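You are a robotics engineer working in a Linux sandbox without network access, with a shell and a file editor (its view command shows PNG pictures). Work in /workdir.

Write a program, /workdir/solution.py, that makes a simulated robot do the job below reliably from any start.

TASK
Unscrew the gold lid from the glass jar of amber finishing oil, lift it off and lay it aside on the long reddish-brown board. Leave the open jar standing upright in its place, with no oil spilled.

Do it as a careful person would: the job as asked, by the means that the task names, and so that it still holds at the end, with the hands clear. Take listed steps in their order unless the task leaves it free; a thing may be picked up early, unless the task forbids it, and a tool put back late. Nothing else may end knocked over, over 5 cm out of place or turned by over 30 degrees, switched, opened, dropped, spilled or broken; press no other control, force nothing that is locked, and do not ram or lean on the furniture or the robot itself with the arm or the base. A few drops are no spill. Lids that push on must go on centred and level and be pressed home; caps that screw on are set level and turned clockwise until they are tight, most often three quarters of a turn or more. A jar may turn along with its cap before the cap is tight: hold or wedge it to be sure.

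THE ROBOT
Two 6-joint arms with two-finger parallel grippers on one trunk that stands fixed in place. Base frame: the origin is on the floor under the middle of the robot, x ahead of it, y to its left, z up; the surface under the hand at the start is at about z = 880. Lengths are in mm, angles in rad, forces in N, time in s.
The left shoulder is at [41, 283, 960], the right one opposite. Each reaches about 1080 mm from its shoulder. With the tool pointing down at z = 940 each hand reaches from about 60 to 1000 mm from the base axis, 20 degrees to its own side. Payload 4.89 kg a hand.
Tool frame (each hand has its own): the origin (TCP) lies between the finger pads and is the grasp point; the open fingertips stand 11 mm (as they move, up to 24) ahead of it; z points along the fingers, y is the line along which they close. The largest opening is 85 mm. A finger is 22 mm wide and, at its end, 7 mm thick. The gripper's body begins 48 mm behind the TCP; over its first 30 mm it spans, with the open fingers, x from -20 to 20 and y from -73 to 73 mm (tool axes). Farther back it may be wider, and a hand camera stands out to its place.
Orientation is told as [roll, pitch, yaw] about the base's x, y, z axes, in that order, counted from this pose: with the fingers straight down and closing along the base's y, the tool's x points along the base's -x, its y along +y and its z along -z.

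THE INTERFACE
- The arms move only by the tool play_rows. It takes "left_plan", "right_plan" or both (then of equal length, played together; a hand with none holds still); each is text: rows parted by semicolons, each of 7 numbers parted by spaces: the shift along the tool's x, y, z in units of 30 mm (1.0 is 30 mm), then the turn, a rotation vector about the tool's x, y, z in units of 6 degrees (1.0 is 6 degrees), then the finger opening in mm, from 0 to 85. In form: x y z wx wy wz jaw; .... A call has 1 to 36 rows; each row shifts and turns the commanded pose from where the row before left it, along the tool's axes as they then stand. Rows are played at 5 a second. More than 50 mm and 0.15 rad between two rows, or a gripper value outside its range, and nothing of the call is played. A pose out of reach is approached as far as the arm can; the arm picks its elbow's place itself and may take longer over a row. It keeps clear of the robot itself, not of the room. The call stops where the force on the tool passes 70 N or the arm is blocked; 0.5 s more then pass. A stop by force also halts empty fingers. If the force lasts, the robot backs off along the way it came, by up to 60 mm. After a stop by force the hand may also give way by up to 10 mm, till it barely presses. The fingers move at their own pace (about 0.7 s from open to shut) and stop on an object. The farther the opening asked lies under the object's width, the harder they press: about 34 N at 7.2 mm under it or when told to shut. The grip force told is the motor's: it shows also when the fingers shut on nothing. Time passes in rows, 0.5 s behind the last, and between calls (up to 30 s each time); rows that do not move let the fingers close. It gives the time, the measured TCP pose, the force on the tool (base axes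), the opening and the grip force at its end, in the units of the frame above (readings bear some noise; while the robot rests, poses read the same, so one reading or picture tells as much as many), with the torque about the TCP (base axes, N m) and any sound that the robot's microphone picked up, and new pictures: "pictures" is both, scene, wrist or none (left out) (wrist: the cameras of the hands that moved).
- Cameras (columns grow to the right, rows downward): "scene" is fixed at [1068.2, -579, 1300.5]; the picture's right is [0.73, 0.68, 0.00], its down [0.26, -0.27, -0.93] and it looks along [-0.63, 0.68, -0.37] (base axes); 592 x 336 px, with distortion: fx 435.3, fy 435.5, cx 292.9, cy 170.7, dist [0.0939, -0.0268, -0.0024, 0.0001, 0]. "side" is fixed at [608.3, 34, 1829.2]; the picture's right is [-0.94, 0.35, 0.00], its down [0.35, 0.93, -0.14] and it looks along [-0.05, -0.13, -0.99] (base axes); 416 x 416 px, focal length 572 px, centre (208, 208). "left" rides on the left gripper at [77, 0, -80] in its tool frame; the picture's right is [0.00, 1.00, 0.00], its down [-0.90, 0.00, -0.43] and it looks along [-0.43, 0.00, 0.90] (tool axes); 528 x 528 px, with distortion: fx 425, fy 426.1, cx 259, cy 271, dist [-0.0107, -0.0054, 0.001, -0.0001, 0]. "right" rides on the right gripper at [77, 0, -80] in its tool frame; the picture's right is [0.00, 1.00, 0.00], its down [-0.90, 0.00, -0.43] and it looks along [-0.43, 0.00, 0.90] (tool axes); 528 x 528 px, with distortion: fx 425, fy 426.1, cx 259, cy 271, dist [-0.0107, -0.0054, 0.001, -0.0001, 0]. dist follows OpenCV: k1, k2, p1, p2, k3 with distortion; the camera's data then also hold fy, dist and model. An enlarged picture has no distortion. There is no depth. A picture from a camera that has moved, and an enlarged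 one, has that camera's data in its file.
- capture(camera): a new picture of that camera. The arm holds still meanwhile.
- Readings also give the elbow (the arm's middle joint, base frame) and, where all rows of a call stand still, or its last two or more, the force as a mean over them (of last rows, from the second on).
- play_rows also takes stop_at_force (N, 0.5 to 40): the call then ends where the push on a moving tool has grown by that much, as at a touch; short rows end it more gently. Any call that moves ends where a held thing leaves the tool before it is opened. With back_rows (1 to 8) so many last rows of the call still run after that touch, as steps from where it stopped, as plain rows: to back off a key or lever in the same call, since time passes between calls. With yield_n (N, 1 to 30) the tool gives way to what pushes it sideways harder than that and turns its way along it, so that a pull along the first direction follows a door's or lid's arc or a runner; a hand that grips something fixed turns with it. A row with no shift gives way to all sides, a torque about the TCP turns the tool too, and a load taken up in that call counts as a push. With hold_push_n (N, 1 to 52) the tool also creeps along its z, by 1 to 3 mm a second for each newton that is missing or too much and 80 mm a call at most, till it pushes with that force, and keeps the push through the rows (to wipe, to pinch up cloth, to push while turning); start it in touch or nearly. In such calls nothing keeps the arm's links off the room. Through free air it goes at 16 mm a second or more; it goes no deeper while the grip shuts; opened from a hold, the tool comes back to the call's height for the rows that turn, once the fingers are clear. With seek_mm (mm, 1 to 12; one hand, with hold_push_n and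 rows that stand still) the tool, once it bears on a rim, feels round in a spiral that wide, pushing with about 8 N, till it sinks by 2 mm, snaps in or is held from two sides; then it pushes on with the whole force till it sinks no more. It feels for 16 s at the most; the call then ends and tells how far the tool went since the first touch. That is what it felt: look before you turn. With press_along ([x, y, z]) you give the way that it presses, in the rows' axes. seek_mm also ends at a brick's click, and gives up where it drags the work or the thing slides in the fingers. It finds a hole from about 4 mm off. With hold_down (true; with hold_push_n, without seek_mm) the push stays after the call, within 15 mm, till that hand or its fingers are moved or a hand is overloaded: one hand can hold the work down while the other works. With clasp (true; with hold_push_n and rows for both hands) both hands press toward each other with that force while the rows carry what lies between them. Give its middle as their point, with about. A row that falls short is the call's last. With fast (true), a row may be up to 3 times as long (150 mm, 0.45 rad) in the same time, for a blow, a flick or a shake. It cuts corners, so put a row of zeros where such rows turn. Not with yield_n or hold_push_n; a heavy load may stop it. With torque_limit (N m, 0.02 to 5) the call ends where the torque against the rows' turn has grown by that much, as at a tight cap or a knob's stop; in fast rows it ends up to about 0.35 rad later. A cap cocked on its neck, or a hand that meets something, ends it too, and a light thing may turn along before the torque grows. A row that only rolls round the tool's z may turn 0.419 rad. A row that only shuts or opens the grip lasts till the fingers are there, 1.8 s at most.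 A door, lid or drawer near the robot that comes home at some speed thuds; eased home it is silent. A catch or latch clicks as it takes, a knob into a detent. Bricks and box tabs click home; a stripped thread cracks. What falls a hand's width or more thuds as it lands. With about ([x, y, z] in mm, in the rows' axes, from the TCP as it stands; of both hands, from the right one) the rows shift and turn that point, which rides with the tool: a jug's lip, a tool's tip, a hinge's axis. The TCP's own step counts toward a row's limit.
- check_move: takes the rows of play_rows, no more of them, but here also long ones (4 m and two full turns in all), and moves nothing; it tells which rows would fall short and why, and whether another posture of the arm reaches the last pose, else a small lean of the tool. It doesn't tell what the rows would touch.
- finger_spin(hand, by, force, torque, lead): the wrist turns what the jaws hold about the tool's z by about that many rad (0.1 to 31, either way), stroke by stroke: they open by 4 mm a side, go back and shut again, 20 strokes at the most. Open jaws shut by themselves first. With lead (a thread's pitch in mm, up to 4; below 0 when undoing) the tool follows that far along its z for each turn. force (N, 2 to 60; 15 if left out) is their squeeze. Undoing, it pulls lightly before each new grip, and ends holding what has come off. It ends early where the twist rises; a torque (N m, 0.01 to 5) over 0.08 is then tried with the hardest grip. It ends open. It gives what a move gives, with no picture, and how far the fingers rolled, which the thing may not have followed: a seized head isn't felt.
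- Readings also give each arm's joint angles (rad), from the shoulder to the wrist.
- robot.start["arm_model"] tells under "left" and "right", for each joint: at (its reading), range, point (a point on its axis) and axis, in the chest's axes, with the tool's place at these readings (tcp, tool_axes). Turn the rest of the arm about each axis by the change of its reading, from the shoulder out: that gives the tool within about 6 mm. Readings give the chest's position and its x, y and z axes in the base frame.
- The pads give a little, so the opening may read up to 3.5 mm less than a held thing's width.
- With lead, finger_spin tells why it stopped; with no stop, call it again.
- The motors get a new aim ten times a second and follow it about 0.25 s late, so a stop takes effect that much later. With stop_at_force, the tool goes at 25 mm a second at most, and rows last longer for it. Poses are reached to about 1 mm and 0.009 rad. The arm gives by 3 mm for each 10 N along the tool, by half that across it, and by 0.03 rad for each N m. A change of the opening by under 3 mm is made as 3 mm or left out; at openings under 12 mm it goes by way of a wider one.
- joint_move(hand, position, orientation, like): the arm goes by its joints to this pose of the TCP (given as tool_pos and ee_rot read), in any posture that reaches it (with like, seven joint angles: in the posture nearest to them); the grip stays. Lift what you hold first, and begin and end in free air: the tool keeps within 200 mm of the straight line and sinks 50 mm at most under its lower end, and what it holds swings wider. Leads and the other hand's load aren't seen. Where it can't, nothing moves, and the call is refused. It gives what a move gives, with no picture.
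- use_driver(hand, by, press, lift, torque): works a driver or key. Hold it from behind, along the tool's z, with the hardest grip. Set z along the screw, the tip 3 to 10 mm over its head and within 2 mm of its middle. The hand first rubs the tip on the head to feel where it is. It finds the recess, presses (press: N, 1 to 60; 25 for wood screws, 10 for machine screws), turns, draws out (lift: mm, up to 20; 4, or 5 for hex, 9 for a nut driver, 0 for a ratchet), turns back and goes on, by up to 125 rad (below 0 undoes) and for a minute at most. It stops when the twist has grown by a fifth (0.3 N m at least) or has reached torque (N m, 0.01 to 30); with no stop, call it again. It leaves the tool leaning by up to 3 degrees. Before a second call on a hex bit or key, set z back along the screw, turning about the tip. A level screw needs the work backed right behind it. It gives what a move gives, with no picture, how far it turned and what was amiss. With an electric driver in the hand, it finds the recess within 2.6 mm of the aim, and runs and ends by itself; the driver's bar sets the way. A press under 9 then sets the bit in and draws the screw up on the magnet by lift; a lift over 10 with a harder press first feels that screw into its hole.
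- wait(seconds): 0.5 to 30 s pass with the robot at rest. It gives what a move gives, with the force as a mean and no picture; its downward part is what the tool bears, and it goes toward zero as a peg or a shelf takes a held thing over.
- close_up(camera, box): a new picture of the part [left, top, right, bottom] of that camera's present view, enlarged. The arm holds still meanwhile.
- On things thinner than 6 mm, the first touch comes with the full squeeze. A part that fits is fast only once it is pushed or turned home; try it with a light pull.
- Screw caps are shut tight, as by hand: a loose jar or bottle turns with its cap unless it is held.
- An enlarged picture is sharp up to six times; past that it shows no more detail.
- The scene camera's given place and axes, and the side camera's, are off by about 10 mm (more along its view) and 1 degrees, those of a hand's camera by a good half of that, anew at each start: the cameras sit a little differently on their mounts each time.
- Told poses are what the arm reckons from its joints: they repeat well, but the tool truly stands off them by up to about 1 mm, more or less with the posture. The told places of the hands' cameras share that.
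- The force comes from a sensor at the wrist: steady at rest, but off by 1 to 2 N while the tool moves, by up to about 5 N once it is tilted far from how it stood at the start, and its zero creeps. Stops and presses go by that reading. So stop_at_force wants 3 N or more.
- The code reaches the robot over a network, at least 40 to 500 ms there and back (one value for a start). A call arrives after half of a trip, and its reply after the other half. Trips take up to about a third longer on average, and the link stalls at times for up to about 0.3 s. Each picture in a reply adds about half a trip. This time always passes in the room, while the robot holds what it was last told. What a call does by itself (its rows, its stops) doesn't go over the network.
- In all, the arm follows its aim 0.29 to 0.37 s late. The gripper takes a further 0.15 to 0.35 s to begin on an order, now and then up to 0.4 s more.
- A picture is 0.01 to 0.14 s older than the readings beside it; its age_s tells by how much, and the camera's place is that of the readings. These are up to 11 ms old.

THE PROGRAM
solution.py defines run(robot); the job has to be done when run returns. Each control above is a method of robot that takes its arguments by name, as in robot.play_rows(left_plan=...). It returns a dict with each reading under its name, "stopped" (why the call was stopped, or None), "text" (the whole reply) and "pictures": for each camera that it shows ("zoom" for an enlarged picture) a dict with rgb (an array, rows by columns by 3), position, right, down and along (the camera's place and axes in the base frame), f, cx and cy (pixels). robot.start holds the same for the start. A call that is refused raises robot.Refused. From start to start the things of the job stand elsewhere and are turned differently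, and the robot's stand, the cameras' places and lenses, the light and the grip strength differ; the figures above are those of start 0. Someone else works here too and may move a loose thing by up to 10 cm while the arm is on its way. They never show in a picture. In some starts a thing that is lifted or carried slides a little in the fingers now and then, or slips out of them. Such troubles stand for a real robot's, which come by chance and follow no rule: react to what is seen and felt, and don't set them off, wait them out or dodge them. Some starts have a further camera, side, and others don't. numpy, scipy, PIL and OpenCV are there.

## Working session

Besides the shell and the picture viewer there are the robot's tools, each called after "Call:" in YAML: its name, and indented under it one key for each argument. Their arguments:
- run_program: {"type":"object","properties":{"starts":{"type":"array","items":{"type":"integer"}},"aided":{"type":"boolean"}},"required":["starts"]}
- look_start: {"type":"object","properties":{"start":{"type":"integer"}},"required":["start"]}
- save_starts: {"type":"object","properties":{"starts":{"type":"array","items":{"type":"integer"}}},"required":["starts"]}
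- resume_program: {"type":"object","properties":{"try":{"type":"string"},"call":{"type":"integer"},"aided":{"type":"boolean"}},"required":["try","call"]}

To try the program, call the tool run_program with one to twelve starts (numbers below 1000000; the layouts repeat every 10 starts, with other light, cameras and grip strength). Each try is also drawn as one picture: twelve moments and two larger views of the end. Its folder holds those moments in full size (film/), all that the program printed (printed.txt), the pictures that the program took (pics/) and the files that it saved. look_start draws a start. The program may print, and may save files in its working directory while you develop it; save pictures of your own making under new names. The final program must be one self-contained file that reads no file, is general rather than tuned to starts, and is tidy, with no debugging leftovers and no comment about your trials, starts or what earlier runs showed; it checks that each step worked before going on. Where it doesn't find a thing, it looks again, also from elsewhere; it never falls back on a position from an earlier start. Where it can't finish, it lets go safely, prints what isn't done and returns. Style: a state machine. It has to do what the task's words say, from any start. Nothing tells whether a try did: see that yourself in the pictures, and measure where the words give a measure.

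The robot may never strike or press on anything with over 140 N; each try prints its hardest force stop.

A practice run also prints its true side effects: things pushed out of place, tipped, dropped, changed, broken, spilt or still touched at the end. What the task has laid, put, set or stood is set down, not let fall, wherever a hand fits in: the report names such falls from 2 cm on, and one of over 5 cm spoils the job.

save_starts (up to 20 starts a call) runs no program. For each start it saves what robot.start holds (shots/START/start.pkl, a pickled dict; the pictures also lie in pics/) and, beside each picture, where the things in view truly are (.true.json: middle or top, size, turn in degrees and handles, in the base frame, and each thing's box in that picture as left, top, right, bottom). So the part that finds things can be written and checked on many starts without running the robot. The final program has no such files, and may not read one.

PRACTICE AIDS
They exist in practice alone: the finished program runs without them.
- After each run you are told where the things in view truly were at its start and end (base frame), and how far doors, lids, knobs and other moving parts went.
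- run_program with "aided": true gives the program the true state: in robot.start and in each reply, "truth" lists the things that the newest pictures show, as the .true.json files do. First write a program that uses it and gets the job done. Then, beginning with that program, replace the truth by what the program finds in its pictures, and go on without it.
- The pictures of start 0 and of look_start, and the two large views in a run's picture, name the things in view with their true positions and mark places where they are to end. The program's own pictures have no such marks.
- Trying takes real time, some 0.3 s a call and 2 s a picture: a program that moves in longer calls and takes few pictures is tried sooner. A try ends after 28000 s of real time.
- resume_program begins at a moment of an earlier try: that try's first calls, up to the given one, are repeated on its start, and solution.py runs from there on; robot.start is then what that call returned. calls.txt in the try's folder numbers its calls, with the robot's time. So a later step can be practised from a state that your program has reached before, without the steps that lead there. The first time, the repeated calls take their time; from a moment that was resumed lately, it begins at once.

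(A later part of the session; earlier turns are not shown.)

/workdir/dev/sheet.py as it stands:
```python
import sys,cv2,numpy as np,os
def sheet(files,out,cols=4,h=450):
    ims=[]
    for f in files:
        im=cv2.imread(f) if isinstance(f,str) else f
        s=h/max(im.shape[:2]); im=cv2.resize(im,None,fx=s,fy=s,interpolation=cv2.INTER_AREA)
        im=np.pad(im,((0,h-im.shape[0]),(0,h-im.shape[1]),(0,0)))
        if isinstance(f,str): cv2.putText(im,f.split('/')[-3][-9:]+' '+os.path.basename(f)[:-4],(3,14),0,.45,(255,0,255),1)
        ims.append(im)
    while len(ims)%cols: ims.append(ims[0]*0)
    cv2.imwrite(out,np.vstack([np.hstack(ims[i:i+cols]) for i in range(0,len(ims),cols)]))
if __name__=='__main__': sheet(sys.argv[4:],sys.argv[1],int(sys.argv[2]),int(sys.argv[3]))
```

```bash
cd /workdir; cat dev/src/30_arm.py dev/src/40_plan.py
```

```text
# -------------------------------------------------------------------- arms

JOINTS = [0, 1, 3, 4, 5, 6]     # the third of the seven readings is no joint
ELBOW, WRIST, ROLL = 2, 4, 5
OVERHEAD_POSTURE = np.array([0.3, 0.3, 1.5, 1.8, 1.57, 0.0])
SIDEWAYS_POSTURE = np.array([0.4, 0.3, 1.8, 0.4, -1.3, 0.0])
HAND_BALLS = np.array([
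    [0, 0, -100, 42], [0, 0, -70, 28],                          # body
    [0, 48, -62, 28], [0, 52, -28, 18], [0, 46, -2, 14],        # fingers
    [0, -48, -62, 28], [0, -52, -28, 18], [0, -46, -2, 14],
    [55, 0, -108, 14], [84, 0, -92, 27]], float)                # camera
MAST = string_of_balls([-110, 0, 800], [-110, 0, 1800], 50, 26)     # on the trunk

Step = namedtuple("Step", "position rotation joints")


class Link:
    """Passes calls to the robot and keeps its newest readings."""

    def __init__(self, robot):
        self.robot = robot
        self.readings = dict(robot.start)

    def call(self, control, **arguments):
        try:
            reply = getattr(self.robot, control)(**arguments)
        except self.robot.Refused as why:
            raise Trouble(f"{control} was refused: {why}") from why
        self.readings.update(reply)
        return reply


class Chain:
    """One arm's kinematics and the room that it takes up."""

    def __init__(self, start, name):
        model = start["arm_model"][name]
        chest, origin = np.array(start["chest axes"]), np.array(start["chest position"])
        self.zero = np.array(model["at"])[JOINTS]
        self.limits = np.array(model["range"])[JOINTS] + [0.13, -0.13]
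        self.points = np.array(model["point"])[JOINTS] @ chest + origin
        self.axes = np.array([unit(a) for a in np.array(model["axis"])[JOINTS] @ chest])
        self.tcp = np.array(model["tcp"]) @ chest + origin
        self.tool = Rotation.from_matrix((np.array(model["tool_axes"]) @ chest).T).as_matrix()
        self.base = self.points[0]

    def forward(self, joints):
        """The tool's position and rotation, and each joint's point and axis."""
        rotation, shift, points, axes = np.eye(3), np.zeros(3), [], []
        for point, axis, angle in zip(self.points, self.axes, joints - self.zero):
            points.append(rotation @ point + shift)
            axes.append(rotation @ axis)
            rotation = rotation @ turn(axis, angle)
            shift = points[-1] - rotation @ point
        return rotation @ self.tcp + shift, rotation @ self.tool, np.array(points), np.array(axes)

    def solve(self, position, rotation, seed):
        """The Step for this pose, in the posture nearest the seed, or None."""
        joints = np.array(seed, float)
        for _ in range(30):
            tcp, tool, points, axes = self.forward(joints)
            error = np.concatenate([(position - tcp) / 300, rotvec(rotation @ tool.T)])
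            if np.abs(error).max() < 3e-4:
                joints[ROLL] = wrap(joints[ROLL])
                within = ((joints > self.limits[:, 0]) & (joints < self.limits[:, 1])).all()
                steady = joints[WRIST] * seed[WRIST] > 0 and abs(np.sin(joints[WRIST])) > 0.25
                return Step(position, rotation, joints) if within and steady else None
            jacobian = np.vstack([np.cross(axes, tcp - points).T / 300, axes.T])
            change = np.linalg.solve(jacobian.T @ jacobian + 1e-4 * np.eye(6), jacobian.T @ error)
            joints += change * min(1.0, 0.4 / np.abs(change).max())
        return None

    def solve_overhead(self, position, angle):
        """The Step with the fingers straight down and the camera toward that bearing."""
        inward = bearing(self.base - position)
        step = self.solve(position, overhead(inward), OVERHEAD_POSTURE)
        return step and self.rolled(step, wrap(angle - inward))

    def rolled(self, step, angle):
        """An overhead Step turned anticlockwise by the last joint, or None."""
        joints = step.joints.copy()
        sense = np.sign(self.forward(joints)[3][ROLL] @ UP)
        joints[ROLL] = wrap(joints[ROLL] + sense * angle)
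        if not self.limits[ROLL, 0] < joints[ROLL] < self.limits[ROLL, 1]:
            return None
        return Step(step.position, turn(UP, angle) @ step.rotation, joints)

    def lookout(self, point, angle):
        """The Step for measuring a point from above, drawn in where reach is short."""
        inward = heading(bearing(self.base - point))
        for back in (0, 15, 30, 45, 55):
            step = self.solve_overhead(point + (LOOK_ABOVE - back / 4) * UP + back * inward, angle)
            if step and step.joints[ELBOW] > 0.5 - back / 170:
                return step
        return None

    def balls(self, joints):
        """Balls that cover the arm; the last ones are the hand's."""
        tcp, tool, points, _ = self.forward(joints)
        wrist = points[5] - 100 * tool[:, 2]
        knee = points[2] + 0.95 * (points[1] - points[0])
        return np.vstack([
            string_of_balls(points[1], knee, 58, 12),
            string_of_balls(knee, points[2], 60, 4),
            string_of_balls(points[2], points[3], 44, 13),
            string_of_balls(points[3], points[4], 48, 5),
            string_of_balls(points[4], wrist, 48, 4),
            string_of_balls(wrist, tcp - 125 * tool[:, 2], 42, 5),
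            np.column_stack([tcp + HAND_BALLS[:, :3] @ tool.T, HAND_BALLS[:, 3]])])

    def sweep(self, steps):
        return np.vstack([self.balls(step.joints) for step in steps])


class Arm(Chain):
    """One arm: its readings, its plain moves and its camera."""

    def __init__(self, link, name):
        super().__init__(link.readings, name)
        self.link, self.name = link, name
        self.jaw = OPEN
        self.camera_error = None    # in tool axes, once measured
        self.wood = None            # the bench's colour to this camera, once seen

    def reading(self, what):
        return np.array(self.link.readings[f"{self.name}_{what}"], float)

    @property
    def position(self):
        return self.reading("tool_pos")

    @property
    def rotation(self):
        return Rotation.from_euler("xyz", self.reading("ee_rot")).as_matrix() @ TOOL_DOWN

    @property
    def now(self):
        return Step(self.position, self.rotation, self.reading("joint angles")[JOINTS])

    @property
    def holding(self):
        """Whether the fingers press on something as wide as the jar or its lid."""
        return (self.jaw == SHUT and 55 < self.reading("width") < 2 * LID_RADIUS + 5
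                and self.reading("grasp_force") > 5)

    def look(self):
        picture = self.link.call("capture", camera=self.name)["pictures"][self.name]
        shift = 0.0 if self.camera_error is None else self.rotation @ self.camera_error
        return View(picture, shift, self.wood)

    def play(self, moves, **options):
        """Play (shift, rotation vector) pairs in tool axes; returns why it stopped, if so."""
        rows = [" ".join(f"{v:.5f}" for v in (*shift / 30, *np.degrees(twist) / 6, self.jaw))
                for shift, twist in moves]
        for first in range(0, len(rows), 36):
            plan = {f"{self.name}_plan": "; ".join(rows[first:first + 36])}
            stopped = self.link.call("play_rows", **plan, **options)["stopped"]
            if stopped:
                return stopped
        return None

    def rest(self, rows=3):
        self.play([(np.zeros(3), np.zeros(3))] * rows)

    def set_jaw(self, opening):
        self.jaw = opening
        self.rest()

    def follow(self, steps, **options):
        way = [self.now, *steps]
        return self.play([(a.rotation.T @ (b.position - a.position), rotvec(a.rotation.T @ b.rotation))
                          for a, b in zip(way, way[1:])], **options)

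    def slide(self, position, rotation=None, pace=20.0, **options):
        """Go straight to a pose close by, at pace mm a row; returns why it stopped, if so."""
        start = self.now
        twist = np.zeros(3) if rotation is None else rotvec(rotation @ start.rotation.T)
        shift = position - start.position
        count = int(max(np.linalg.norm(shift) / pace, np.linalg.norm(twist) / 0.14)) + 1
        return self.follow([Step(start.position + part * shift,
                                 Rotation.from_rotvec(part * twist).as_matrix() @ start.rotation, None)
                            for part in np.arange(1, count + 1) / count], **options)

    def place(self, position, rotation=None, pace=20.0, within=4.0, **options):
        """Slide to a pose and make sure that the tool is there."""
        for _ in range(3):
            stopped = self.slide(position, rotation, pace, **options)
            if stopped:
                raise Trouble(f"the {self.name} hand was stopped: {stopped}")
            if np.linalg.norm(self.position - position) < within:
                return
        if np.linalg.norm(self.position - position) > 4.0:
            raise Trouble(f"the {self.name} hand fell short of its aim")

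    def route(self, start, goal):
        """Steps from start to goal: straight, or by the joints if the wrist has to flip."""
        change = goal.joints - start.joints
        tools = [self.forward(start.joints + part * change)[1] for part in np.linspace(0, 1, 13)]
        swing = 12 * max(np.linalg.norm(rotvec(a.T @ b)) for a, b in zip(tools, tools[1:]))
        count = int(max(np.linalg.norm(goal.position - start.position) / 28, swing / 0.125)) + 1
        steps = [start]
        for part in np.arange(1, count) / count:
            joints = start.joints + part * change
            tcp, tool = self.forward(joints)[:2]
            if flips(start, goal):
                steps.append(Step(tcp, tool, joints))
                continue
            straight = start.position + part * (goal.position - start.position)
            steps.append(self.solve(straight, tool, joints))
            if steps[-1] is None or np.abs(steps[-1].joints - steps[-2].joints).max() > 0.6:
                return None
        return steps[1:] + [goal]

    def run_route(self, steps):
        goal = steps[-1]
        if flips(self.now, goal):
            angles = Rotation.from_matrix(goal.rotation @ TOOL_DOWN.T).as_euler("xyz")
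            stopped = self.link.call("joint_move", hand=self.name, position=goal.position.tolist(),
                                     orientation=angles.tolist(),
                                     like=np.insert(goal.joints, 2, 0.0).tolist())["stopped"]
        else:
            stopped = self.follow(steps)
        if stopped:
            raise Trouble(f"the {self.name} hand was stopped: {stopped}")
        if np.linalg.norm(self.position - goal.position) > 4.0:
            self.place(goal.position, goal.rotation)


def flips(start, goal):
    return start.joints[WRIST] * goal.joints[WRIST] < 0


# ---------------------------------------------------------------- planning

Plan = namedtuple("Plan", "turner holder approach first last")
WALL_MARGIN, JAR_MARGIN, ROBOT_MARGIN = 5.0, 8.0, 22.0


class Room:
    """What the arms have to keep clear of."""

    def __init__(self):
        self.wall = None
        self.jar = None

    def wall_gap(self, balls):
        if self.wall is None:
            return np.inf
        return self.wall.offset - (balls[:, :3] @ self.wall.normal + balls[:, 3]).max()

    def jar_gap(self, balls):
        if self.jar is None:
            return np.inf
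        out = np.maximum(np.linalg.norm(balls[:, :2] - self.jar[:2], axis=1) - LID_RADIUS, 0)
        return (np.hypot(out, np.maximum(balls[:, 2] - LID_Z, 0)) - balls[:, 3]).min()

    def slack(self, balls, jar=True):
        """How much more room there is than the margins ask for."""
        return min(self.wall_gap(balls) - WALL_MARGIN, gap(balls, MAST) - ROBOT_MARGIN,
                   self.jar_gap(balls) - JAR_MARGIN if jar else np.inf)


def holding_steps(holder, jar, angle):
    """The holding hand at the jar, standing off and waiting above that, or None."""
    steps, seed = [], SIDEWAYS_POSTURE
    for back, z in ((0, HOLD_Z), (STAND_OFF, HOLD_Z), (STAND_OFF, WAIT_Z)):
        step = holder.solve(beside(jar, angle, back, z), sideways(angle), seed)
        if step is None:
            return None
        balls = holder.balls(step.joints)
        upper_arm, forearm_on, wrist_on = balls[:12], balls[16:], balls[33:]
        if ((forearm_on[:, 2] - forearm_on[:, 3]).min() < CLUTTER_Z
                or gap(upper_arm, wrist_on) < ROBOT_MARGIN):
            return None
        steps.append(step)
        seed = step.joints
    return steps


def longest_stroke(turner, room, grip, angle):
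    """The longest run of overhead Steps round that bearing that the wrist and wall allow."""
    runs = [[]]
    for offset in np.linspace(-HALF_STROKE, HALF_STROKE, 15):
        step = turner.rolled(grip, angle + offset - bearing(grip.rotation[:, 0]))
        if step and room.slack(turner.balls(step.joints), jar=False) > 0:
            runs[-1].append(step)
        else:
            runs.append([])
    return max(runs, key=len)


def plan_work(arms, room, board, before=None):
    """Choose which hand holds, from which side, and the other hand's stroke."""
    best, best_score = None, -np.inf
    for turner, holder in (arms, arms[::-1]):
        inward = bearing(turner.base - room.jar)
        grip = turner.solve_overhead(at_height(room.jar, LID_Z + GRIP_ABOVE), inward)
        lookout = turner.lookout(room.jar, inward)
        if not (grip and lookout and turner.solve_overhead(at_height(room.jar, LID_Z + 40), inward)):
            continue
        merit = (40 * min(grip.joints[ELBOW], 0.8) - 0.5 * apart(turner.base, board.centre)
                 + (300 if plan_laying(turner, room, board) else 0))
        for angle in bearing(room.jar - holder.base) + np.radians(np.arange(-60, 61, 5)):
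            holding = holding_steps(holder, room.jar, angle)
            stroke = longest_stroke(turner, room, grip, angle) if holding else []
            if len(stroke) < 7:
                continue
            held = holder.sweep(holding)
            between = min(gap(held, turner.balls(step.joints)[:-len(HAND_BALLS)])
                          for step in (grip, lookout)) - ROBOT_MARGIN
            slacks = [between, room.slack(held, jar=False), room.slack(turner.sweep(stroke), jar=False)]
            if min(slacks) < 0:
                continue
            score = (merit + np.minimum(slacks, 40).sum() + 3 * len(stroke)
                     + 30 * min(abs(np.sin(step.joints[WRIST])) for step in holding))
            if before and before.holder is holder:
                score += 40 - 20 * abs(wrap(angle - before.approach))
            if score > best_score:
                first, last = (bearing(step.rotation[:, 0]) for step in (stroke[0], stroke[-1]))
                best, best_score = Plan(turner, holder, angle, first, first + wrap(last - first)), score
    return best


def plan_laying(arm, room, board):
    """The Step from which to measure the best spot for the lid on the board, or None."""
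    best, best_score = None, -np.inf
    most = max(board.length / 2 - 70, 0)
    for along in np.linspace(-most, most, 9):
        spot = board.centre + along * board.axis
        for angle in bearing(board.axis) + np.array([0, np.pi]):
            laying = arm.solve_overhead(spot + (LID_HEIGHT + GRIP_ABOVE) * UP, angle)
            # The lid hides what is straight below, so the spot is seen on the camera's side.
            lookout = laying and arm.lookout(spot - 50 * heading(angle), angle)
            if not lookout:
                continue
            slack = room.slack(arm.sweep([laying, lookout]))
            score = (min(slack, 50) + 50 * min(laying.joints[ELBOW], 0.8) - 0.1 * abs(along)
                     + 0.3 * min(apart(spot, room.jar), 170) - 40 * max(abs(laying.joints[ROLL]), 2.5)
                     - 3 * abs(laying.joints[ROLL] - arm.now.joints[ROLL]))
            if slack > 0 and score > best_score:
                best, best_score = lookout, score
    return best


def clear_overhead(arm, room, position, angle, jar=True):
    step = arm.solve_overhead(position, angle)
    return step is not None and room.slack(arm.balls(step.joints), jar) > 0


def plan_lookout(arm, room, point, liked):
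    """A Step for measuring a point, the camera as nearly along the liked line as can be."""
    offsets = np.radians(np.arange(0, 360, 30))
    facing = bearing(arm.rotation[:, 0])
    for offset in sorted(offsets, key=lambda o: abs(np.sin(o)) + 0.1 * abs(wrap(liked + o - facing))):
        step = arm.lookout(point, liked + offset)
        if step and room.slack(arm.balls(step.joints)) > 0:
            return step
    return None


def survey_step(arm, target, side):
    """A high pose on the robot's side from which the hand's camera looks at the target."""
    position = np.array([np.clip(target[0] - 190, 380, 450), side, BENCH_Z + 450])
    camera, along = np.array([77.0, 0.0, -80.0]), TOOL_DOWN @ unit([-0.43, 0.0, 0.9])
    rotation = TOOL_DOWN
    for _ in range(4):
        sight = unit(target - position - rotation @ camera)
        rotation = Rotation.align_vectors([sight], [along])[0].as_matrix() @ TOOL_DOWN
    return arm.solve(position, rotation, OVERHEAD_POSTURE)


def ways_aside(arm):
    """Steps that take an arm back, up or round its base, the smallest moves first."""
    now = arm.now
    moves = [(swing, back, up) for swing in np.linspace(-1.2, 1.2, 13)
             for back in (0, 90, 180) for up in (0, 100)]
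    for swing, back, up in sorted(moves, key=lambda m: 500 * abs(m[0]) + m[1] + m[2])[1:]:
        reach = now.position - arm.base
        reach = reach - back * heading(bearing(reach)) + up * UP
        step = arm.solve(arm.base + turn(UP, swing) @ reach, turn(UP, swing) @ now.rotation, now.joints)
        if step:
            yield step
```

```bash
cd /workdir; cat dev/src/50_job.py dev/src/90_dbg.py dev/build.sh dev/ed.py
```

```text
# ----------------------------------------------------------------- the job

class Job:
    """A state machine: each state does one step, checks it and returns the next state."""

    def __init__(self, robot):
        self.link = Link(robot)
        self.arms = [Arm(self.link, "right"), Arm(self.link, "left")]
        self.room = Room()
        self.board = None
        self.plan = None
        self.lid = None             # middle of the lid's top, as last seen or felt
        self.carrier = None         # the hand that handles the lid
        self.misses = []            # places that looked like the lid and were not
        self.tried_grips = []       # turns of the hand at which the loose lid was missed
        self.jar_before = None      # how the jar looked from the side before it was held
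        self.unscrewed = self.jar_stands = self.laid = False
        self.setbacks = 0
        middle = np.mean([arm.position for arm in self.arms], axis=0)
        self.focus = np.array([620.0, 0.7 * middle[1], BENCH_Z])

    def run(self):
        state = self.survey
        for _ in range(90):
            print(f"[{self.link.readings['time_s']:6.1f} s] {state.__name__}")
            try:
                state = state()
            except Trouble as trouble:
                print(f"  setback: {trouble}")
                self.setbacks += 1
                state = self.regroup if self.setbacks < 6 else None
            if state is None:
                break
        self.finish()

    # ---- moving about

    def other(self, arm):
        return self.arms[1] if arm is self.arms[0] else self.arms[0]

    def open_route(self, arm, goal):
        """Steps to the goal that keep clear of the room, by way of a rise if need be."""
        start = arm.now
        least = min(0.0, self.room.slack(arm.balls(start.joints)) - 3)
        for rise in (0, 60, 150):
            via = arm.solve(start.position + rise * UP, start.rotation, start.joints) if rise else start
            first = via and (arm.route(start, via) if rise else [])
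            second = via and arm.route(via, goal)
            if first is not None and second and self.room.slack(arm.sweep(first + second)) > least:
                return [leg for leg in (first, second) if leg]
        return None

    def travel(self, arm, goal):
        """Take an arm through free air; the other arm makes way if it has to."""
        if goal is None:
            raise Trouble(f"the {arm.name} hand cannot reach where it has to go")
        if np.abs(goal.joints - arm.now.joints).max() < 0.012:
            return
        legs = self.open_route(arm, goal)
        if legs is None:
            raise Trouble(f"the {arm.name} hand has no clear way")
        needed = arm.sweep(sum(legs, []))
        other = self.other(arm)
        standing = other.balls(other.now.joints)
        if gap(needed, standing) < min(ROBOT_MARGIN, gap(arm.balls(arm.now.joints), standing) - 3):
            self.make_way(other, needed)
        for leg in legs:
            arm.run_route(leg)

    def make_way(self, arm, needed):
        if arm.holding:
            raise Trouble(f"the {arm.name} arm is in the way")
        standing = self.other(arm).balls(self.other(arm).now.joints)
        least = min(ROBOT_MARGIN, gap(arm.balls(arm.now.joints), standing) - 3)
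        for goal in ways_aside(arm):
            if gap(arm.balls(goal.joints), needed) < ROBOT_MARGIN + 25:
                continue
            legs = self.open_route(arm, goal)
            if legs and gap(arm.sweep(sum(legs, [])), standing) > least:
                for leg in legs:
                    arm.run_route(leg)
                return
        raise Trouble(f"the {arm.name} arm cannot make way")

    def overviews(self):
        """Pairs of views from above: of the middle of the work, then of its surroundings."""
        for shift in ((0, 0), (60, -220), (60, 180), (-170, 0), (200, 0)):
            target = self.focus + at_height(shift, 0)
            for arm, side in zip(self.arms, (-1, 1)):
                self.travel(arm, survey_step(arm, target + [0, 50 * side, 0], self.focus[1] + 190 * side))
            views = [arm.look() for arm in self.arms]
            for arm, view in zip(self.arms, views):
                arm.wood = view.wood
            yield at_height(target, BENCH_Z), views

    def rise(self, arm, z):
        if arm.position[2] < z - 5:
            arm.place(at_height(arm.position, z))

    def withdraw_holder(self):
        """Open the holding hand and back it off the way it came."""
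        holder = self.plan.holder
        holder.set_jaw(OPEN)
        if holder.reading("width") < OPEN - 5:
            raise Trouble("the holding hand does not open")
        forward = heading(bearing(holder.rotation[:, 2]))
        back = STAND_OFF - (self.room.jar - holder.position) @ forward
        if back > 5:
            holder.place(holder.position - back * forward, pace=15)

    def free_hands(self):
        """Take away from the jar and the bench whichever hand is not carrying the lid."""
        if self.plan is None:
            return
        if not self.carrying:
            self.carrier.set_jaw(OPEN)
        self.rise(self.carrier, CARRY_Z)
        if self.plan.holder.position[2] < WAIT_Z - 10:
            self.withdraw_holder()
            self.rise(self.plan.holder, WAIT_Z)

    # ---- looking and feeling

    def sight_on_jar(self, arm):
        """A view, and the lid at the jar's height round the jar's last place (or None)."""
        for _ in range(2):
            view = arm.look()
            disc = fit_lid(view, self.room.jar, 130, scales=(0.92, 1.08))
            if disc and abs(disc.centre[2] - LID_Z) < 25:
                return view, disc.centre
        return view, None

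    def lid_on_jar(self, arm):
        view, seen = self.sight_on_jar(arm)
        return None if seen is None else view.level_with(seen, LID_Z)

    def likeliest(self, discs):
        """The best of these discs, leaving out weak ones that a closer look has ruled out."""
        return max((disc for disc in discs
                    if disc.share > 0.7 or all(apart(disc.centre, miss) > 20 for miss in self.misses)),
                   key=lambda disc: disc.share, default=None)

    def look_past_lid(self):
        """The part of the carrying hand's view that the lid does not hide."""
        arm = self.carrier
        view = arm.look()
        edge = arm.position + arm.rotation @ [LID_RADIUS + 3, 0, GRIP_ABOVE + LID_HEIGHT + 6]
        d = fit_lid(view, arm.position - GRIP_ABOVE * UP, 25, (0.8, 1.1)); print("  DBG inhand", d and ((arm.rotation.T @ (d.centre - arm.position)).round(1), d.share), arm.reading("width"))  # DBG
        view.tone = view.tone[:int(view.project(edge)[1])]
        return view

    @property
    def carrying(self):
        return self.unscrewed and self.carrier.holding

    def need_lid(self):
        if not self.carrying:
            raise Trouble("the lid has left the fingers")

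    # ---- states

    def survey(self):
        """Find the jar, the board and the wall."""
        jar = board = None
        for target, views in self.overviews():
            walls = [found for found in map(find_wall, views) if found]
            if walls and self.room.wall is None:
                self.room.wall = max(walls, key=lambda found: found[1])[0]
            board = best_board(views) or board
            jar = self.likeliest(lid_candidates(views, at_height(target, LID_Z), 0.45)) or jar
            if jar and board:
                self.room.jar, self.board = jar.centre, board
                print(f"  jar near {jar.centre[:2].round()}, board near {board.centre[:2].round()}")
                print("  DBG survey", jar.share, board.length, self.room.wall)  # DBG
                return self.take_places
        raise Trouble("the jar is not to be seen" if jar is None else "the board is not to be seen")

    def take_places(self):
        """Share out the work, and bring the holding hand to wait beside the jar."""
        plan = plan_work(self.arms, self.room, self.board, self.plan)
        if plan is None:
            raise Trouble("both hands cannot get at the jar where it stands")
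        self.plan, self.carrier = plan, plan.turner
        print(f"  the {plan.holder.name} hand holds, the {plan.turner.name} hand turns")
        self.travel(plan.holder, holding_steps(plan.holder, self.room.jar, plan.approach)[-1])
        return self.measure_jar

    def measure_jar(self):
        """Look at the lid from above; the first time, from three sides to true up the camera."""
        turner, first = self.plan.turner, self.plan.first
        goal = turner.lookout(self.room.jar, first)
        turns = [0.0]
        if goal and turner.camera_error is None:
            inward = wrap(bearing(turner.base - self.room.jar) - first)
            turns = np.sign(inward) * np.array([2.8, 1.4, 0.0])
        sightings = []
        for angle in turns:
            self.travel(turner, turner.lookout(self.room.jar, first + angle))
            view, seen = self.sight_on_jar(turner)
            if seen is None:
                print("  the lid is not where it was seen")
                self.misses.append(self.room.jar)
                return self.survey
            if apart(seen, self.room.jar) > 35:
                return self.jar_moved(seen)
            sightings.append((view, seen, turner.rotation))
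        if turner.camera_error is not None:
            self.room.jar = view.level_with(seen, LID_Z)
        elif agreed := true_up(sightings):
            self.room.jar, turner.camera_error = agreed
        else:
            return self.jar_moved(seen)
        print(f"  jar at {self.room.jar[:2].round(1)}")
        return self.hold_jar

    def jar_moved(self, seen):
        print(f"  the jar now stands at {seen[:2].round()}")
        self.room.jar = at_height(seen, LID_Z)
        return self.take_places

    def hold_jar(self):
        """Come in from the side, watching the jar from above, and close on its glass."""
        turner, holder, angle = self.plan[:3]
        steps = holding_steps(holder, self.room.jar, angle)
        if steps is None:
            return self.take_places
        self.travel(holder, steps[-1])
        for back in (STAND_OFF, 95, 55, 0):
            holder.place(beside(self.room.jar, angle, back, HOLD_Z), sideways(angle),
                         pace=15, within=1.2 if back < 60 else 4.0)
            seen = self.lid_on_jar(turner)
            if seen is None or apart(seen, self.room.jar) > 4:
                self.free_hands()
                return self.survey if seen is None else self.jar_moved(seen)
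            if back == STAND_OFF:
                self.jar_before = jar_profile(holder.look(), self.room.jar)
        holder.set_jaw(SHUT)
        if not holder.holding:
            raise Trouble("the fingers did not close on the jar")
        seen = self.lid_on_jar(turner)
        if seen is None or apart(seen, holder.position) > 10:
            raise Trouble("the jar is not square between the fingers")
        print("  DBG held", seen.round(1), holder.position, holder.reading("width"), holder.reading("grasp_force"))  # DBG
        self.room.jar = self.lid = at_height(seen, LID_Z)
        return self.unscrew

    def unscrew(self):
        """Turn the lid anticlockwise, a stroke at a time, till a light pull takes it up."""
        turner, holder, _, first, last = self.plan
        stroke, none = last - first, np.zeros(3)
        turner.place(self.lid + 40 * UP, overhead(first), within=1.0)
        for turned in np.arange(0, MOST_TURN, stroke):
            grip = self.lid + (GRIP_ABOVE + THREAD_LEAD * min(turned, 2 * np.pi)) * UP
            turner.place(grip, overhead(first), pace=5, within=0.9,
                         **({} if turned else {"stop_at_force": 8}))
            turner.rest()
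            unloaded = turner.reading("wrist_force")[2]
            turner.set_jaw(SHUT)
            if not (turner.holding and holder.holding):
                raise Trouble("the lid or the jar is not in the fingers")
            turner.play([(-THREAD_LEAD * stroke / 10 * TOOL_Z, -stroke / 10 * TOOL_Z)] * 10)
            height = turner.position[2]
            print("  DBG stroke", turner.position, turner.reading("wrist_force"), turner.reading("moment"), turner.reading("width"), turner.reading("grasp_force"), end=" ")  # DBG
            turner.play([(-PULL / 3 * TOOL_Z, none)] * 3 + [(none, none)] * 3)
            pull, rise = unloaded - turner.reading("wrist_force")[2], turner.position[2] - height
            print("pull %.1f rise %.1f" % (pull, rise))  # DBG
            if rise - ARM_GIVE * pull > 0.4 * PULL and turner.holding:
                print(f"  the lid is free after {np.degrees(turned + stroke):.0f} degrees")
                return self.lift_lid
            turner.play([(PULL / 3 * TOOL_Z, none)] * 3)
            turner.set_jaw(OPEN)
        raise Trouble("the lid does not come free")

    def lift_lid(self):
        """Lift the lid straight off, unless the thread is felt to hold it still."""
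        turner = self.plan.turner
        seated = turner.position - PULL * UP
        stopped = turner.slide(at_height(seated, CARRY_Z), pace=3, stop_at_force=6)
        if not turner.holding:
            print("  the lid stayed behind")
            return self.retake_lid
        if stopped:
            print("  the thread still holds the lid")
            turner.slide(seated, pace=3)
            return self.retake_lid
        self.unscrewed = True
        return self.release_jar

    def retake_lid(self):
        """With the jar still held, see whether the lid is on it."""
        turner = self.plan.turner
        turner.set_jaw(OPEN)
        self.rise(turner, CARRY_Z + 10)
        self.travel(turner, turner.lookout(self.room.jar, self.plan.first))
        view, seen = self.sight_on_jar(turner)
        if seen is None:
            self.unscrewed = True
            return self.release_jar
        self.lid = seen if seen[2] > LID_Z + 7 else view.level_with(seen, LID_Z + 2)
        return self.unscrew

    def release_jar(self):
        """Let go of the open jar, and see from the side that it stands as it did."""
        holder = self.plan.holder
        self.withdraw_holder()
        now = jar_profile(holder.look(), self.room.jar, margin=10)
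        likeness = cv2.matchTemplate(now, self.jar_before, cv2.TM_CCOEFF_NORMED).max()
        print("  DBG likeness", likeness)  # DBG
        self.jar_stands = likeness > 0.6
        self.rise(holder, WAIT_Z)
        return self.carry_lid

    def carry_lid(self):
        """Bring the lid over the board, and see exactly where the board's middle line is."""
        arm = self.carrier
        self.need_lid()
        self.travel(arm, plan_laying(arm, self.room, self.board))
        self.need_lid()
        piece = find_board(self.look_past_lid(), 85)
        print("  DBG piece", piece)  # DBG
        if piece is None or apart(piece.centre, self.room.jar) < 115:
            print("  the board is not where it was seen")
            return self.seek_board
        self.lid = piece.centre + LID_HEIGHT * UP
        return self.set_down

    def seek_board(self):
        """Look for the board from higher up and from several sides, lid in hand."""
        arm = self.carrier
        inward = bearing(arm.base - self.board.centre)
        for offset in (0.0, 1.2, -1.2, 2.4, -2.4):
            steps = [arm.solve_overhead(self.board.centre + 300 * UP + back * heading(inward), inward + offset)
                     for back in (0, 60, 120)]
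            steps = [step for step in steps if step and self.room.slack(arm.balls(step.joints)) > 0]
            if steps:
                self.travel(arm, steps[0])
                self.need_lid()
                board = find_board(self.look_past_lid(), 170)
                if board:
                    self.board = board
                    return self.carry_lid
        raise Trouble("the board is not to be seen")

    def set_down(self):
        """Lower the lid till the board bears it, and let go."""
        arm = self.carrier
        angle = bearing(arm.rotation[:, 0])
        resting = self.lid + GRIP_ABOVE * UP
        self.travel(arm, arm.solve_overhead(resting + 30 * UP, angle))
        arm.place(resting + 28 * UP, overhead(angle), within=1.0)
        self.need_lid()
        touched = arm.slide(resting - 10 * UP, overhead(angle), pace=1.5, stop_at_force=4)
        print("  DBG touch", bool(touched), arm.position, arm.reading("wrist_force"))  # DBG
        self.need_lid()
        if not touched:
            raise Trouble("no board was felt under the lid")
        arm.set_jaw(OPEN)
        self.rise(arm, resting[2] + 60)
        return self.check_lid

    def check_lid(self):
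        """See whether the lid lies flat on the board, well within its edges."""
        arm = self.carrier
        for _ in range(3):
            self.travel(arm, plan_lookout(arm, self.room, self.lid, bearing(self.board.axis)))
            view = arm.look()
            disc = fit_lid(view, self.lid, 110, scales=(0.86, 1.12))
            if disc is None:
                print("  the lid is not where it was expected")
                self.misses.append(self.lid)
                return self.find_lid
            off_centre, self.lid = np.linalg.norm(disc.centre - self.lid), disc.centre
            if off_centre < 20:
                break
        piece = find_board(view, 85)
        print("  DBG check", disc, piece)  # DBG
        if piece:
            offset = self.lid - LID_HEIGHT * UP - piece.centre
            aside = abs(offset @ np.cross(UP, piece.axis))
            if aside < 9 and abs(offset[2]) < 8 and abs(offset @ piece.axis) < piece.length / 2 + 45:
                print(f"  the lid lies on the board, {aside:.0f} mm from its middle line")
                self.laid = True
                return None
        return self.pick_lid

    def find_lid(self):
        """Search the bench, and the jar's mouth, for the loose lid."""
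        for target, views in self.overviews():
            self.board = best_board(views) or self.board
            discs = lid_candidates(views, at_height(target, BOARD_Z + 5), 0.33)
            discs += [disc for disc in lid_candidates(views, at_height(target, LID_Z + 5), 0.55)
                      if apart(disc.centre, self.room.jar) < 45]
            disc = self.likeliest(discs)
            if disc:
                print(f"  lid near {disc.centre.round()}")
                self.lid = disc.centre
                return self.check_lid
        raise Trouble("the lid is not to be seen")

    def pick_lid(self):
        """Take the loose lid up by its rim, with the fingers where there is room for them."""
        arm = self.carrier
        view, grip = arm.look(), self.lid + GRIP_ABOVE * UP
        on_jar = self.lid[2] > LID_Z - 15
        angles = [angle for angle in bearing(arm.rotation[:, 0]) + np.radians(np.arange(-180, 180, 15))
                  if clear_overhead(arm, self.room, grip, angle, jar=not on_jar)]
        if not angles:
            raise Trouble("the hand cannot get at the lid")
        angle = max(angles, key=lambda a: finger_room(view, self.lid, a)
                    - 0.03 * abs(a - bearing(arm.rotation[:, 0]))
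                    - 0.5 * sum(abs(np.sin(a - tried)) < 0.4 for tried in self.tried_grips))
        self.tried_grips.append(angle)
        self.travel(arm, arm.solve_overhead(grip + 55 * UP, angle))
        arm.place(grip + 35 * UP, overhead(angle), within=1.0)
        # Feel for what the lid lies on; the fingertips reach 6 mm farther as they close.
        if not on_jar and arm.slide(grip - 13 * UP, overhead(angle), pace=1.5, stop_at_force=4):
            grip = at_height(grip, arm.position[2] + 8)
        print("  DBG pick", self.lid, grip, np.degrees(angle))  # DBG
        if grip[2] > self.lid[2] + 15:
            raise Trouble("the fingers came down on something beside the lid")
        arm.place(grip, overhead(angle), pace=4, within=1.0)
        arm.set_jaw(SHUT)
        self.need_lid()
        self.tried_grips.clear()
        self.rise(arm, CARRY_Z + 10 if on_jar else CLUTTER_Z + 50)
        return self.carry_lid

    def regroup(self):
        """After a setback, get the hands clear and go on from what is done so far."""
        self.free_hands()
        if not self.unscrewed:
            return self.survey
        return self.seek_board if self.carrying else self.find_lid

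    def finish(self):
        """Set down what is still held, take the hands away and say how things stand."""
        try:
            if self.carrying:
                arm = self.carrier
                if arm.slide(at_height(arm.position, BENCH_Z + 10), pace=2, stop_at_force=4):
                    arm.set_jaw(OPEN)
            self.free_hands()
        except Trouble as trouble:
            print(f"Not done: the hands may not be clear ({trouble}).")
        if not self.unscrewed:
            print("Not done: the lid is not off the jar, and so not on the board.")
        elif not self.laid:
            print("Not done: the lid is off the jar, but was not seen lying on the board.")
        elif not self.jar_stands:
            print("The lid is on the board, but the jar was not seen standing as before.")
        else:
            print("Done: the lid lies on the board and the open jar stands in its place.")


def run(robot):
    Job(robot).run()
import builtins as _b  # DBG
np.set_printoptions(precision=2, suppress=True, linewidth=200, legacy="1.25")  # DBG
def print(*a, **k):  # DBG
    with open("log.txt", "a") as f: _b.print(*a, **k, file=f)  # DBG
    if any(w in str(a[0]) for w in ("setback", "one.", "Not done", "Done", "now stands", "not where")): _b.print(*a, **k)  # DBG
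#!/bin/bash
cd /workdir/dev; if [ "$1" = final ]; then cat src/*.py | grep -v '# DBG$' > ../solution.py; else cat src/*.py > ../solution.py; fi; python3 -m py_compile ../solution.py; wc -l ../solution.py
def sub(f,a,b):
    import glob; f=glob.glob('/workdir/dev/src/'+f+'*')[0]
    s=open(f).read(); assert s.count(a)==1,(f,a[:60],s.count(a)); open(f,'w').write(s.replace(a,b))
```

```bash
cd /workdir; ls runs/006_start15 runs/006_start15/pics runs/006_start15/film; cat runs/006_start15/printed.txt; echo; cat runs/006_start12/log.txt; grep -h "inhand\|likeness\|calib" runs/00[456]_*/log.txt | sort | cut -c1-100
```

```text
runs/006_start15:
calls.txt
film
film.png
log.txt
pics
printed.txt
solution.py

runs/006_start15/film:
00_0s.png
01_16s.png
02_29s.png
03_41s.png
04_53s.png
05_64s.png
06_70s.png
07_82s.png
08_93s.png
09_105s.png
10_120s.png
11_128s.png

runs/006_start15/pics:
000_left.json
000_left.png
000_right.json
000_right.png
000_scene.json
000_scene.png
000_side.json
000_side.png
003_right.json
003_right.png
004_left.json
004_left.png
008_left.json
008_left.png
011_left.json
011_left.png
013_left.json
013_left.png
017_left.json
017_left.png
018_right.json
018_right.png
020_left.json
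020_left.png
022_left.json
022_left.png
025_left.json
025_left.png
027_left.json
027_left.png
072_right.json
072_right.png
077_left.json
077_left.png
088_right.json
088_right.png
089_left.json
089_left.png
091_left.json
091_left.png
  setback: the left hand was stopped: stopped in row 1 (left hand): the held thing left the tool; the commanded pose is now the measured one
Done: the lid lies on the board and the open jar stands in its place.

[   0.0 s] survey
  jar near [521. -39.], board near [649. -73.]
  DBG survey 0.9079073667526245 357.96754243959964 Wall(normal=array([0.7 , 0.71, 0.  ]), offset=680.2312845125169)
[   4.9 s] take_places
  the left hand holds, the right hand turns
[  11.2 s] measure_jar
  DBG calib [525.3 -41.8  -4.   -6.1  -1. ] 0.24
  jar at [525.3 -41.8]
[  22.4 s] hold_jar
  DBG held [525.4 -42.  993. ] [524.8 -41.8 945.1] 66.8 39.2
[  36.7 s] unscrew
  DBG stroke [524.9 -42.4 999.5] [-2.8 -3.3 -0.2] [-0.06  0.16 -0.07] 66.0 34.1 pull 6.9 rise 0.9
  DBG stroke [525.3 -43.2 999.1] [-0.8  0.7  0.3] [-0.09 -0.01 -0.05] 68.0 39.6 pull 8.6 rise 1.6
  DBG stroke [ 524.8  -42.4 1000.3] [-3.3 -2.9  0.3] [-0.12  0.11 -0.07] 68.0 40.0 pull 5.9 rise 1.1
  DBG stroke [ 524.9  -42.6 1001.4] [-2.2 -2.5  1.1] [ 0.01  0.04 -0.08] 66.0 39.2 pull 6.7 rise 1.2
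  DBG stroke [ 525.6  -42.1 1000.7] [-2.7 -2.7  0.7] [-0.07  0.09 -0.02] 68.0 39.4 pull 0.2 rise 3.9
  the lid is free after 350 degrees
[ 114.7 s] lift_lid
[ 117.2 s] release_jar
  DBG likeness 0.997648
[ 124.6 s] carry_lid
  DBG inhand (array([-0.8, -0.3,  6.7]), 0.9916666666666667) 68.0
  DBG piece Board(centre=array([714.15, -22.56, 899.  ]), axis=array([0.73, 0.69, 0.  ]), length=95.65381801461155)
[ 129.6 s] set_down
  DBG touch True [714.4 -22.1 917.5] [-0.1  0.5  1.4]
[ 141.8 s] check_lid
  DBG check Disc(centre=array([714.5 , -22.47, 913.45]), share=1.0) Board(centre=array([713.18, -23.48, 899.  ]), axis=array([0.73, 0.69, 0.  ]), length=195.30636961000965)
  the lid lies on the board, 0 mm from its middle line
Done: the lid lies on the board and the open jar stands in its place.
  DBG calib [415.7 -36.9  -3.2   2.4  12.2] 0.41
  DBG calib [416.1 -38.5  -1.    2.    1.7] 0.55
  DBG calib [449.8 -78.9  -1.    0.    4.6] 0.52
  DBG calib [450.1 -77.1  -5.4  -0.   -4.3] 2.1
  DBG calib [524.4 -42.4   1.7  -5.1   5.3] 0.45
  DBG calib [525.1 -86.6  -4.6   0.5   0.3] 0.53
  DBG calib [525.3 -41.8  -4.   -6.1  -1. ] 0.24
  DBG calib [526.8 -86.6  -6.7   2.5   0.9] 0.52
  DBG calib [574.8 -78.5  -4.  -11.3   1. ] 0.85
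  DBG calib [575.4 -78.7   0.7  -5.   -3.6] 0.14
  DBG calib [590.3 -87.8  -4.4   1.3   1. ] 0.15
  DBG calib [590.9 -88.1   6.3  -4.6  -5.4] 0.85
  DBG calib [611.2  28.4  -1.8  -7.9  -6.5] 1.18
  DBG calib [611.3  28.1   3.    7.4  -6. ] 0.07
  DBG calib [634.5  50.   -0.1  -2.   -2.6] 0.56
  DBG calib [635.5  50.    1.3  -1.3  -2.4] 0.23
  DBG calib [703.5   0.3  -6.6   5.4   1. ] 0.27
  DBG calib [708.9 224.9  -2.8  -4.1  -2.1] 0.11
  DBG inhand (array([-0.7,  1.1,  5.8]), 0.8083333333333333) 68.0
  DBG inhand (array([-0.8, -0.3,  6.7]), 0.9916666666666667) 68.0
  DBG inhand (array([-1.3,  0.4,  7.4]), 0.9) 66.0
  DBG inhand (array([-1.3, -0.7,  6.8]), 0.9083333333333333) 66.3
  DBG inhand (array([-1.4, -0.6,  7.1]), 0.8416666666666667) 67.6
  DBG inhand (array([-1.7, -0.6,  8.5]), 0.8083333333333333) 68.5
  DBG inhand (array([-1.9,  0.7,  4.4]), 0.8916666666666667) 66.0
  DBG inhand (array([-2. ,  0.2,  7.9]), 0.8833333333333333) 65.9
  DBG inhand (array([-2.1,  0.8, -1. ]), 0.6083333333333333) 66.0
  DBG inhand (array([-2.4,  0.7,  8.8]), 0.875) 66.5
  DBG inhand (array([-2.6,  0.2,  8.9]), 0.8583333333333333) 66.1
  DBG inhand (array([-2.7, -0.1,  8.7]), 0.8166666666666667) 68.2
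  DBG inhand (array([-2.7, -0.5,  6.6]), 0.8916666666666667) 67.5
  DBG inhand (array([-4. , -0.1,  6.3]), 0.9833333333333333) 66.4
  DBG inhand (array([-4.3,  1.3,  7.2]), 0.9333333333333333) 67.6
  DBG inhand (array([0.1, 0.1, 6.9]), 0.9333333333333333) 66.1
  DBG inhand (array([0.5, 0.3, 5.6]), 0.9583333333333334) 68.0
  DBG inhand (array([0.5, 1.3, 6.3]), 0.9) 66.1
  DBG likeness 0.9953109
  DBG likeness 0.9957147
  DBG likeness 0.9961726
  DBG likeness 0.9964213
  DBG likeness 0.9970683
  DBG likeness 0.99751395
  DBG likeness 0.997648
  DBG likeness 0.99783075
  DBG likeness 0.99785143
  DBG likeness 0.998464
```

View /workdir/runs/006_start15/film.png

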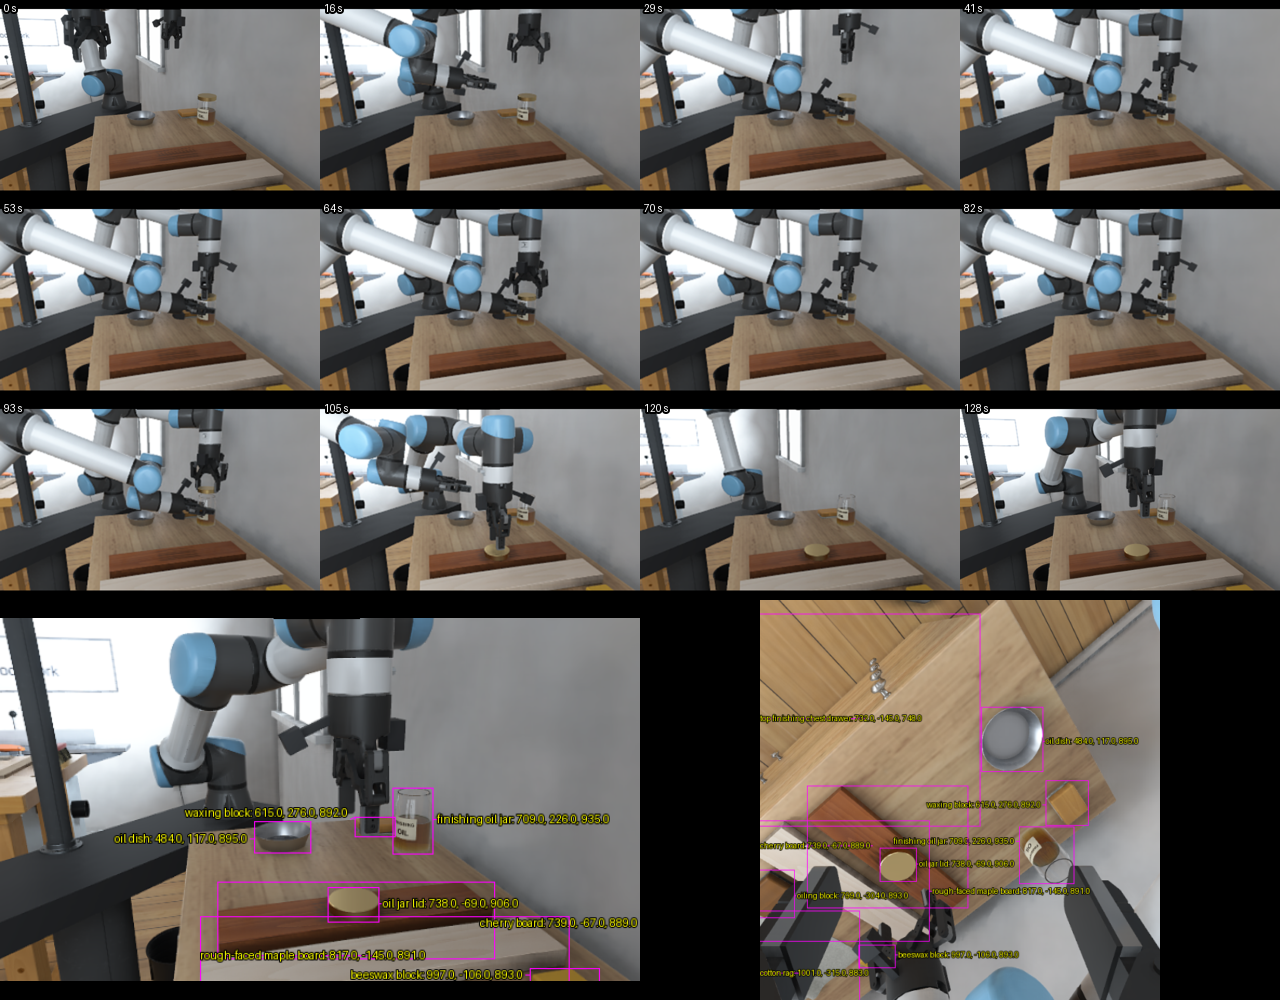

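```bash
cd /workdir; python3 dev/sheet.py /tmp/s15.png 2 528 runs/006_start15/pics/077_left.png runs/006_start15/pics/091_left.png runs/006_start15/film/09_105s.png runs/006_start15/pics/072_right.png; grep -l "2.1$" runs/00[456]_*/log.txt; for f in $(grep -l "calib.*2.1$" runs/00[456]_*/log.txt); do cat $f; done
```

```text
runs/005_start6/log.txt
runs/006_start13/log.txt
runs/006_start15/log.txt
[   0.0 s] survey
  jar near [443. -70.], board near [695. -18.]
[   4.3 s] take_places
  the left hand holds, the right hand turns
[  10.9 s] measure_jar
  DBG calib [450.1 -77.1  -5.4  -0.   -4.3] 2.1
  jar at [450.1 -77.1]
[  22.5 s] hold_jar
  DBG held [451.  -76.3 991.4] [450.8 -76.9 944.9] 67.3 32.5
[  39.3 s] unscrew
  DBG stroke [450.4 -77.3 999.2] [-2.2 -3.5  0.9] [-0.14 -0.09 -0.07] 67.7 32.8 pull 6.2 rise 1.3
  DBG stroke [450.3 -77.1 999.5] [-2.5 -3.8  1.9] [-0.26  0.   -0.08] 66.6 32.3 pull 7.0 rise 0.8
  DBG stroke [ 449.8  -77.  1000.3] [-3.  -3.4  1.7] [-0.24  0.06 -0.1 ] 68.3 33.4 pull 5.9 rise 1.9
  DBG stroke [ 450.2  -76.5 1001.1] [-3.2 -3.7  0.7] [-0.14 -0.04 -0.03] 67.7 33.1 pull 1.2 rise 4.2
  the lid is free after 280 degrees
[ 108.3 s] lift_lid
[ 110.4 s] release_jar
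[ 117.8 s] carry_lid
  DBG inhand (array([-1.3, -0.7,  6.8]), 0.9083333333333333) 66.3
  DBG piece Board(centre=array([699.4 , -23.79, 899.  ]), axis=array([0.62, 0.78, 0.  ]), length=90.65396056378054)
[ 122.2 s] set_down
  DBG touch stopped in row 21 (right hand): the force on the tool changed by as much as was asked; the commanded pose now lies on the row's line, as far along as the tool got [699.  -23.4 918.2] [0.1 0.4 1.1]
[ 139.1 s] check_lid
  DBG check Disc(centre=array([697.05, -24.45, 914.7 ]), share=1.0) Board(centre=array([765.59,  59.44, 899.  ]), axis=array([0.62, 0.78, 0.  ]), length=162.1638299334482)
  the lid lies on the board, 2 mm from its middle line
Done.
```

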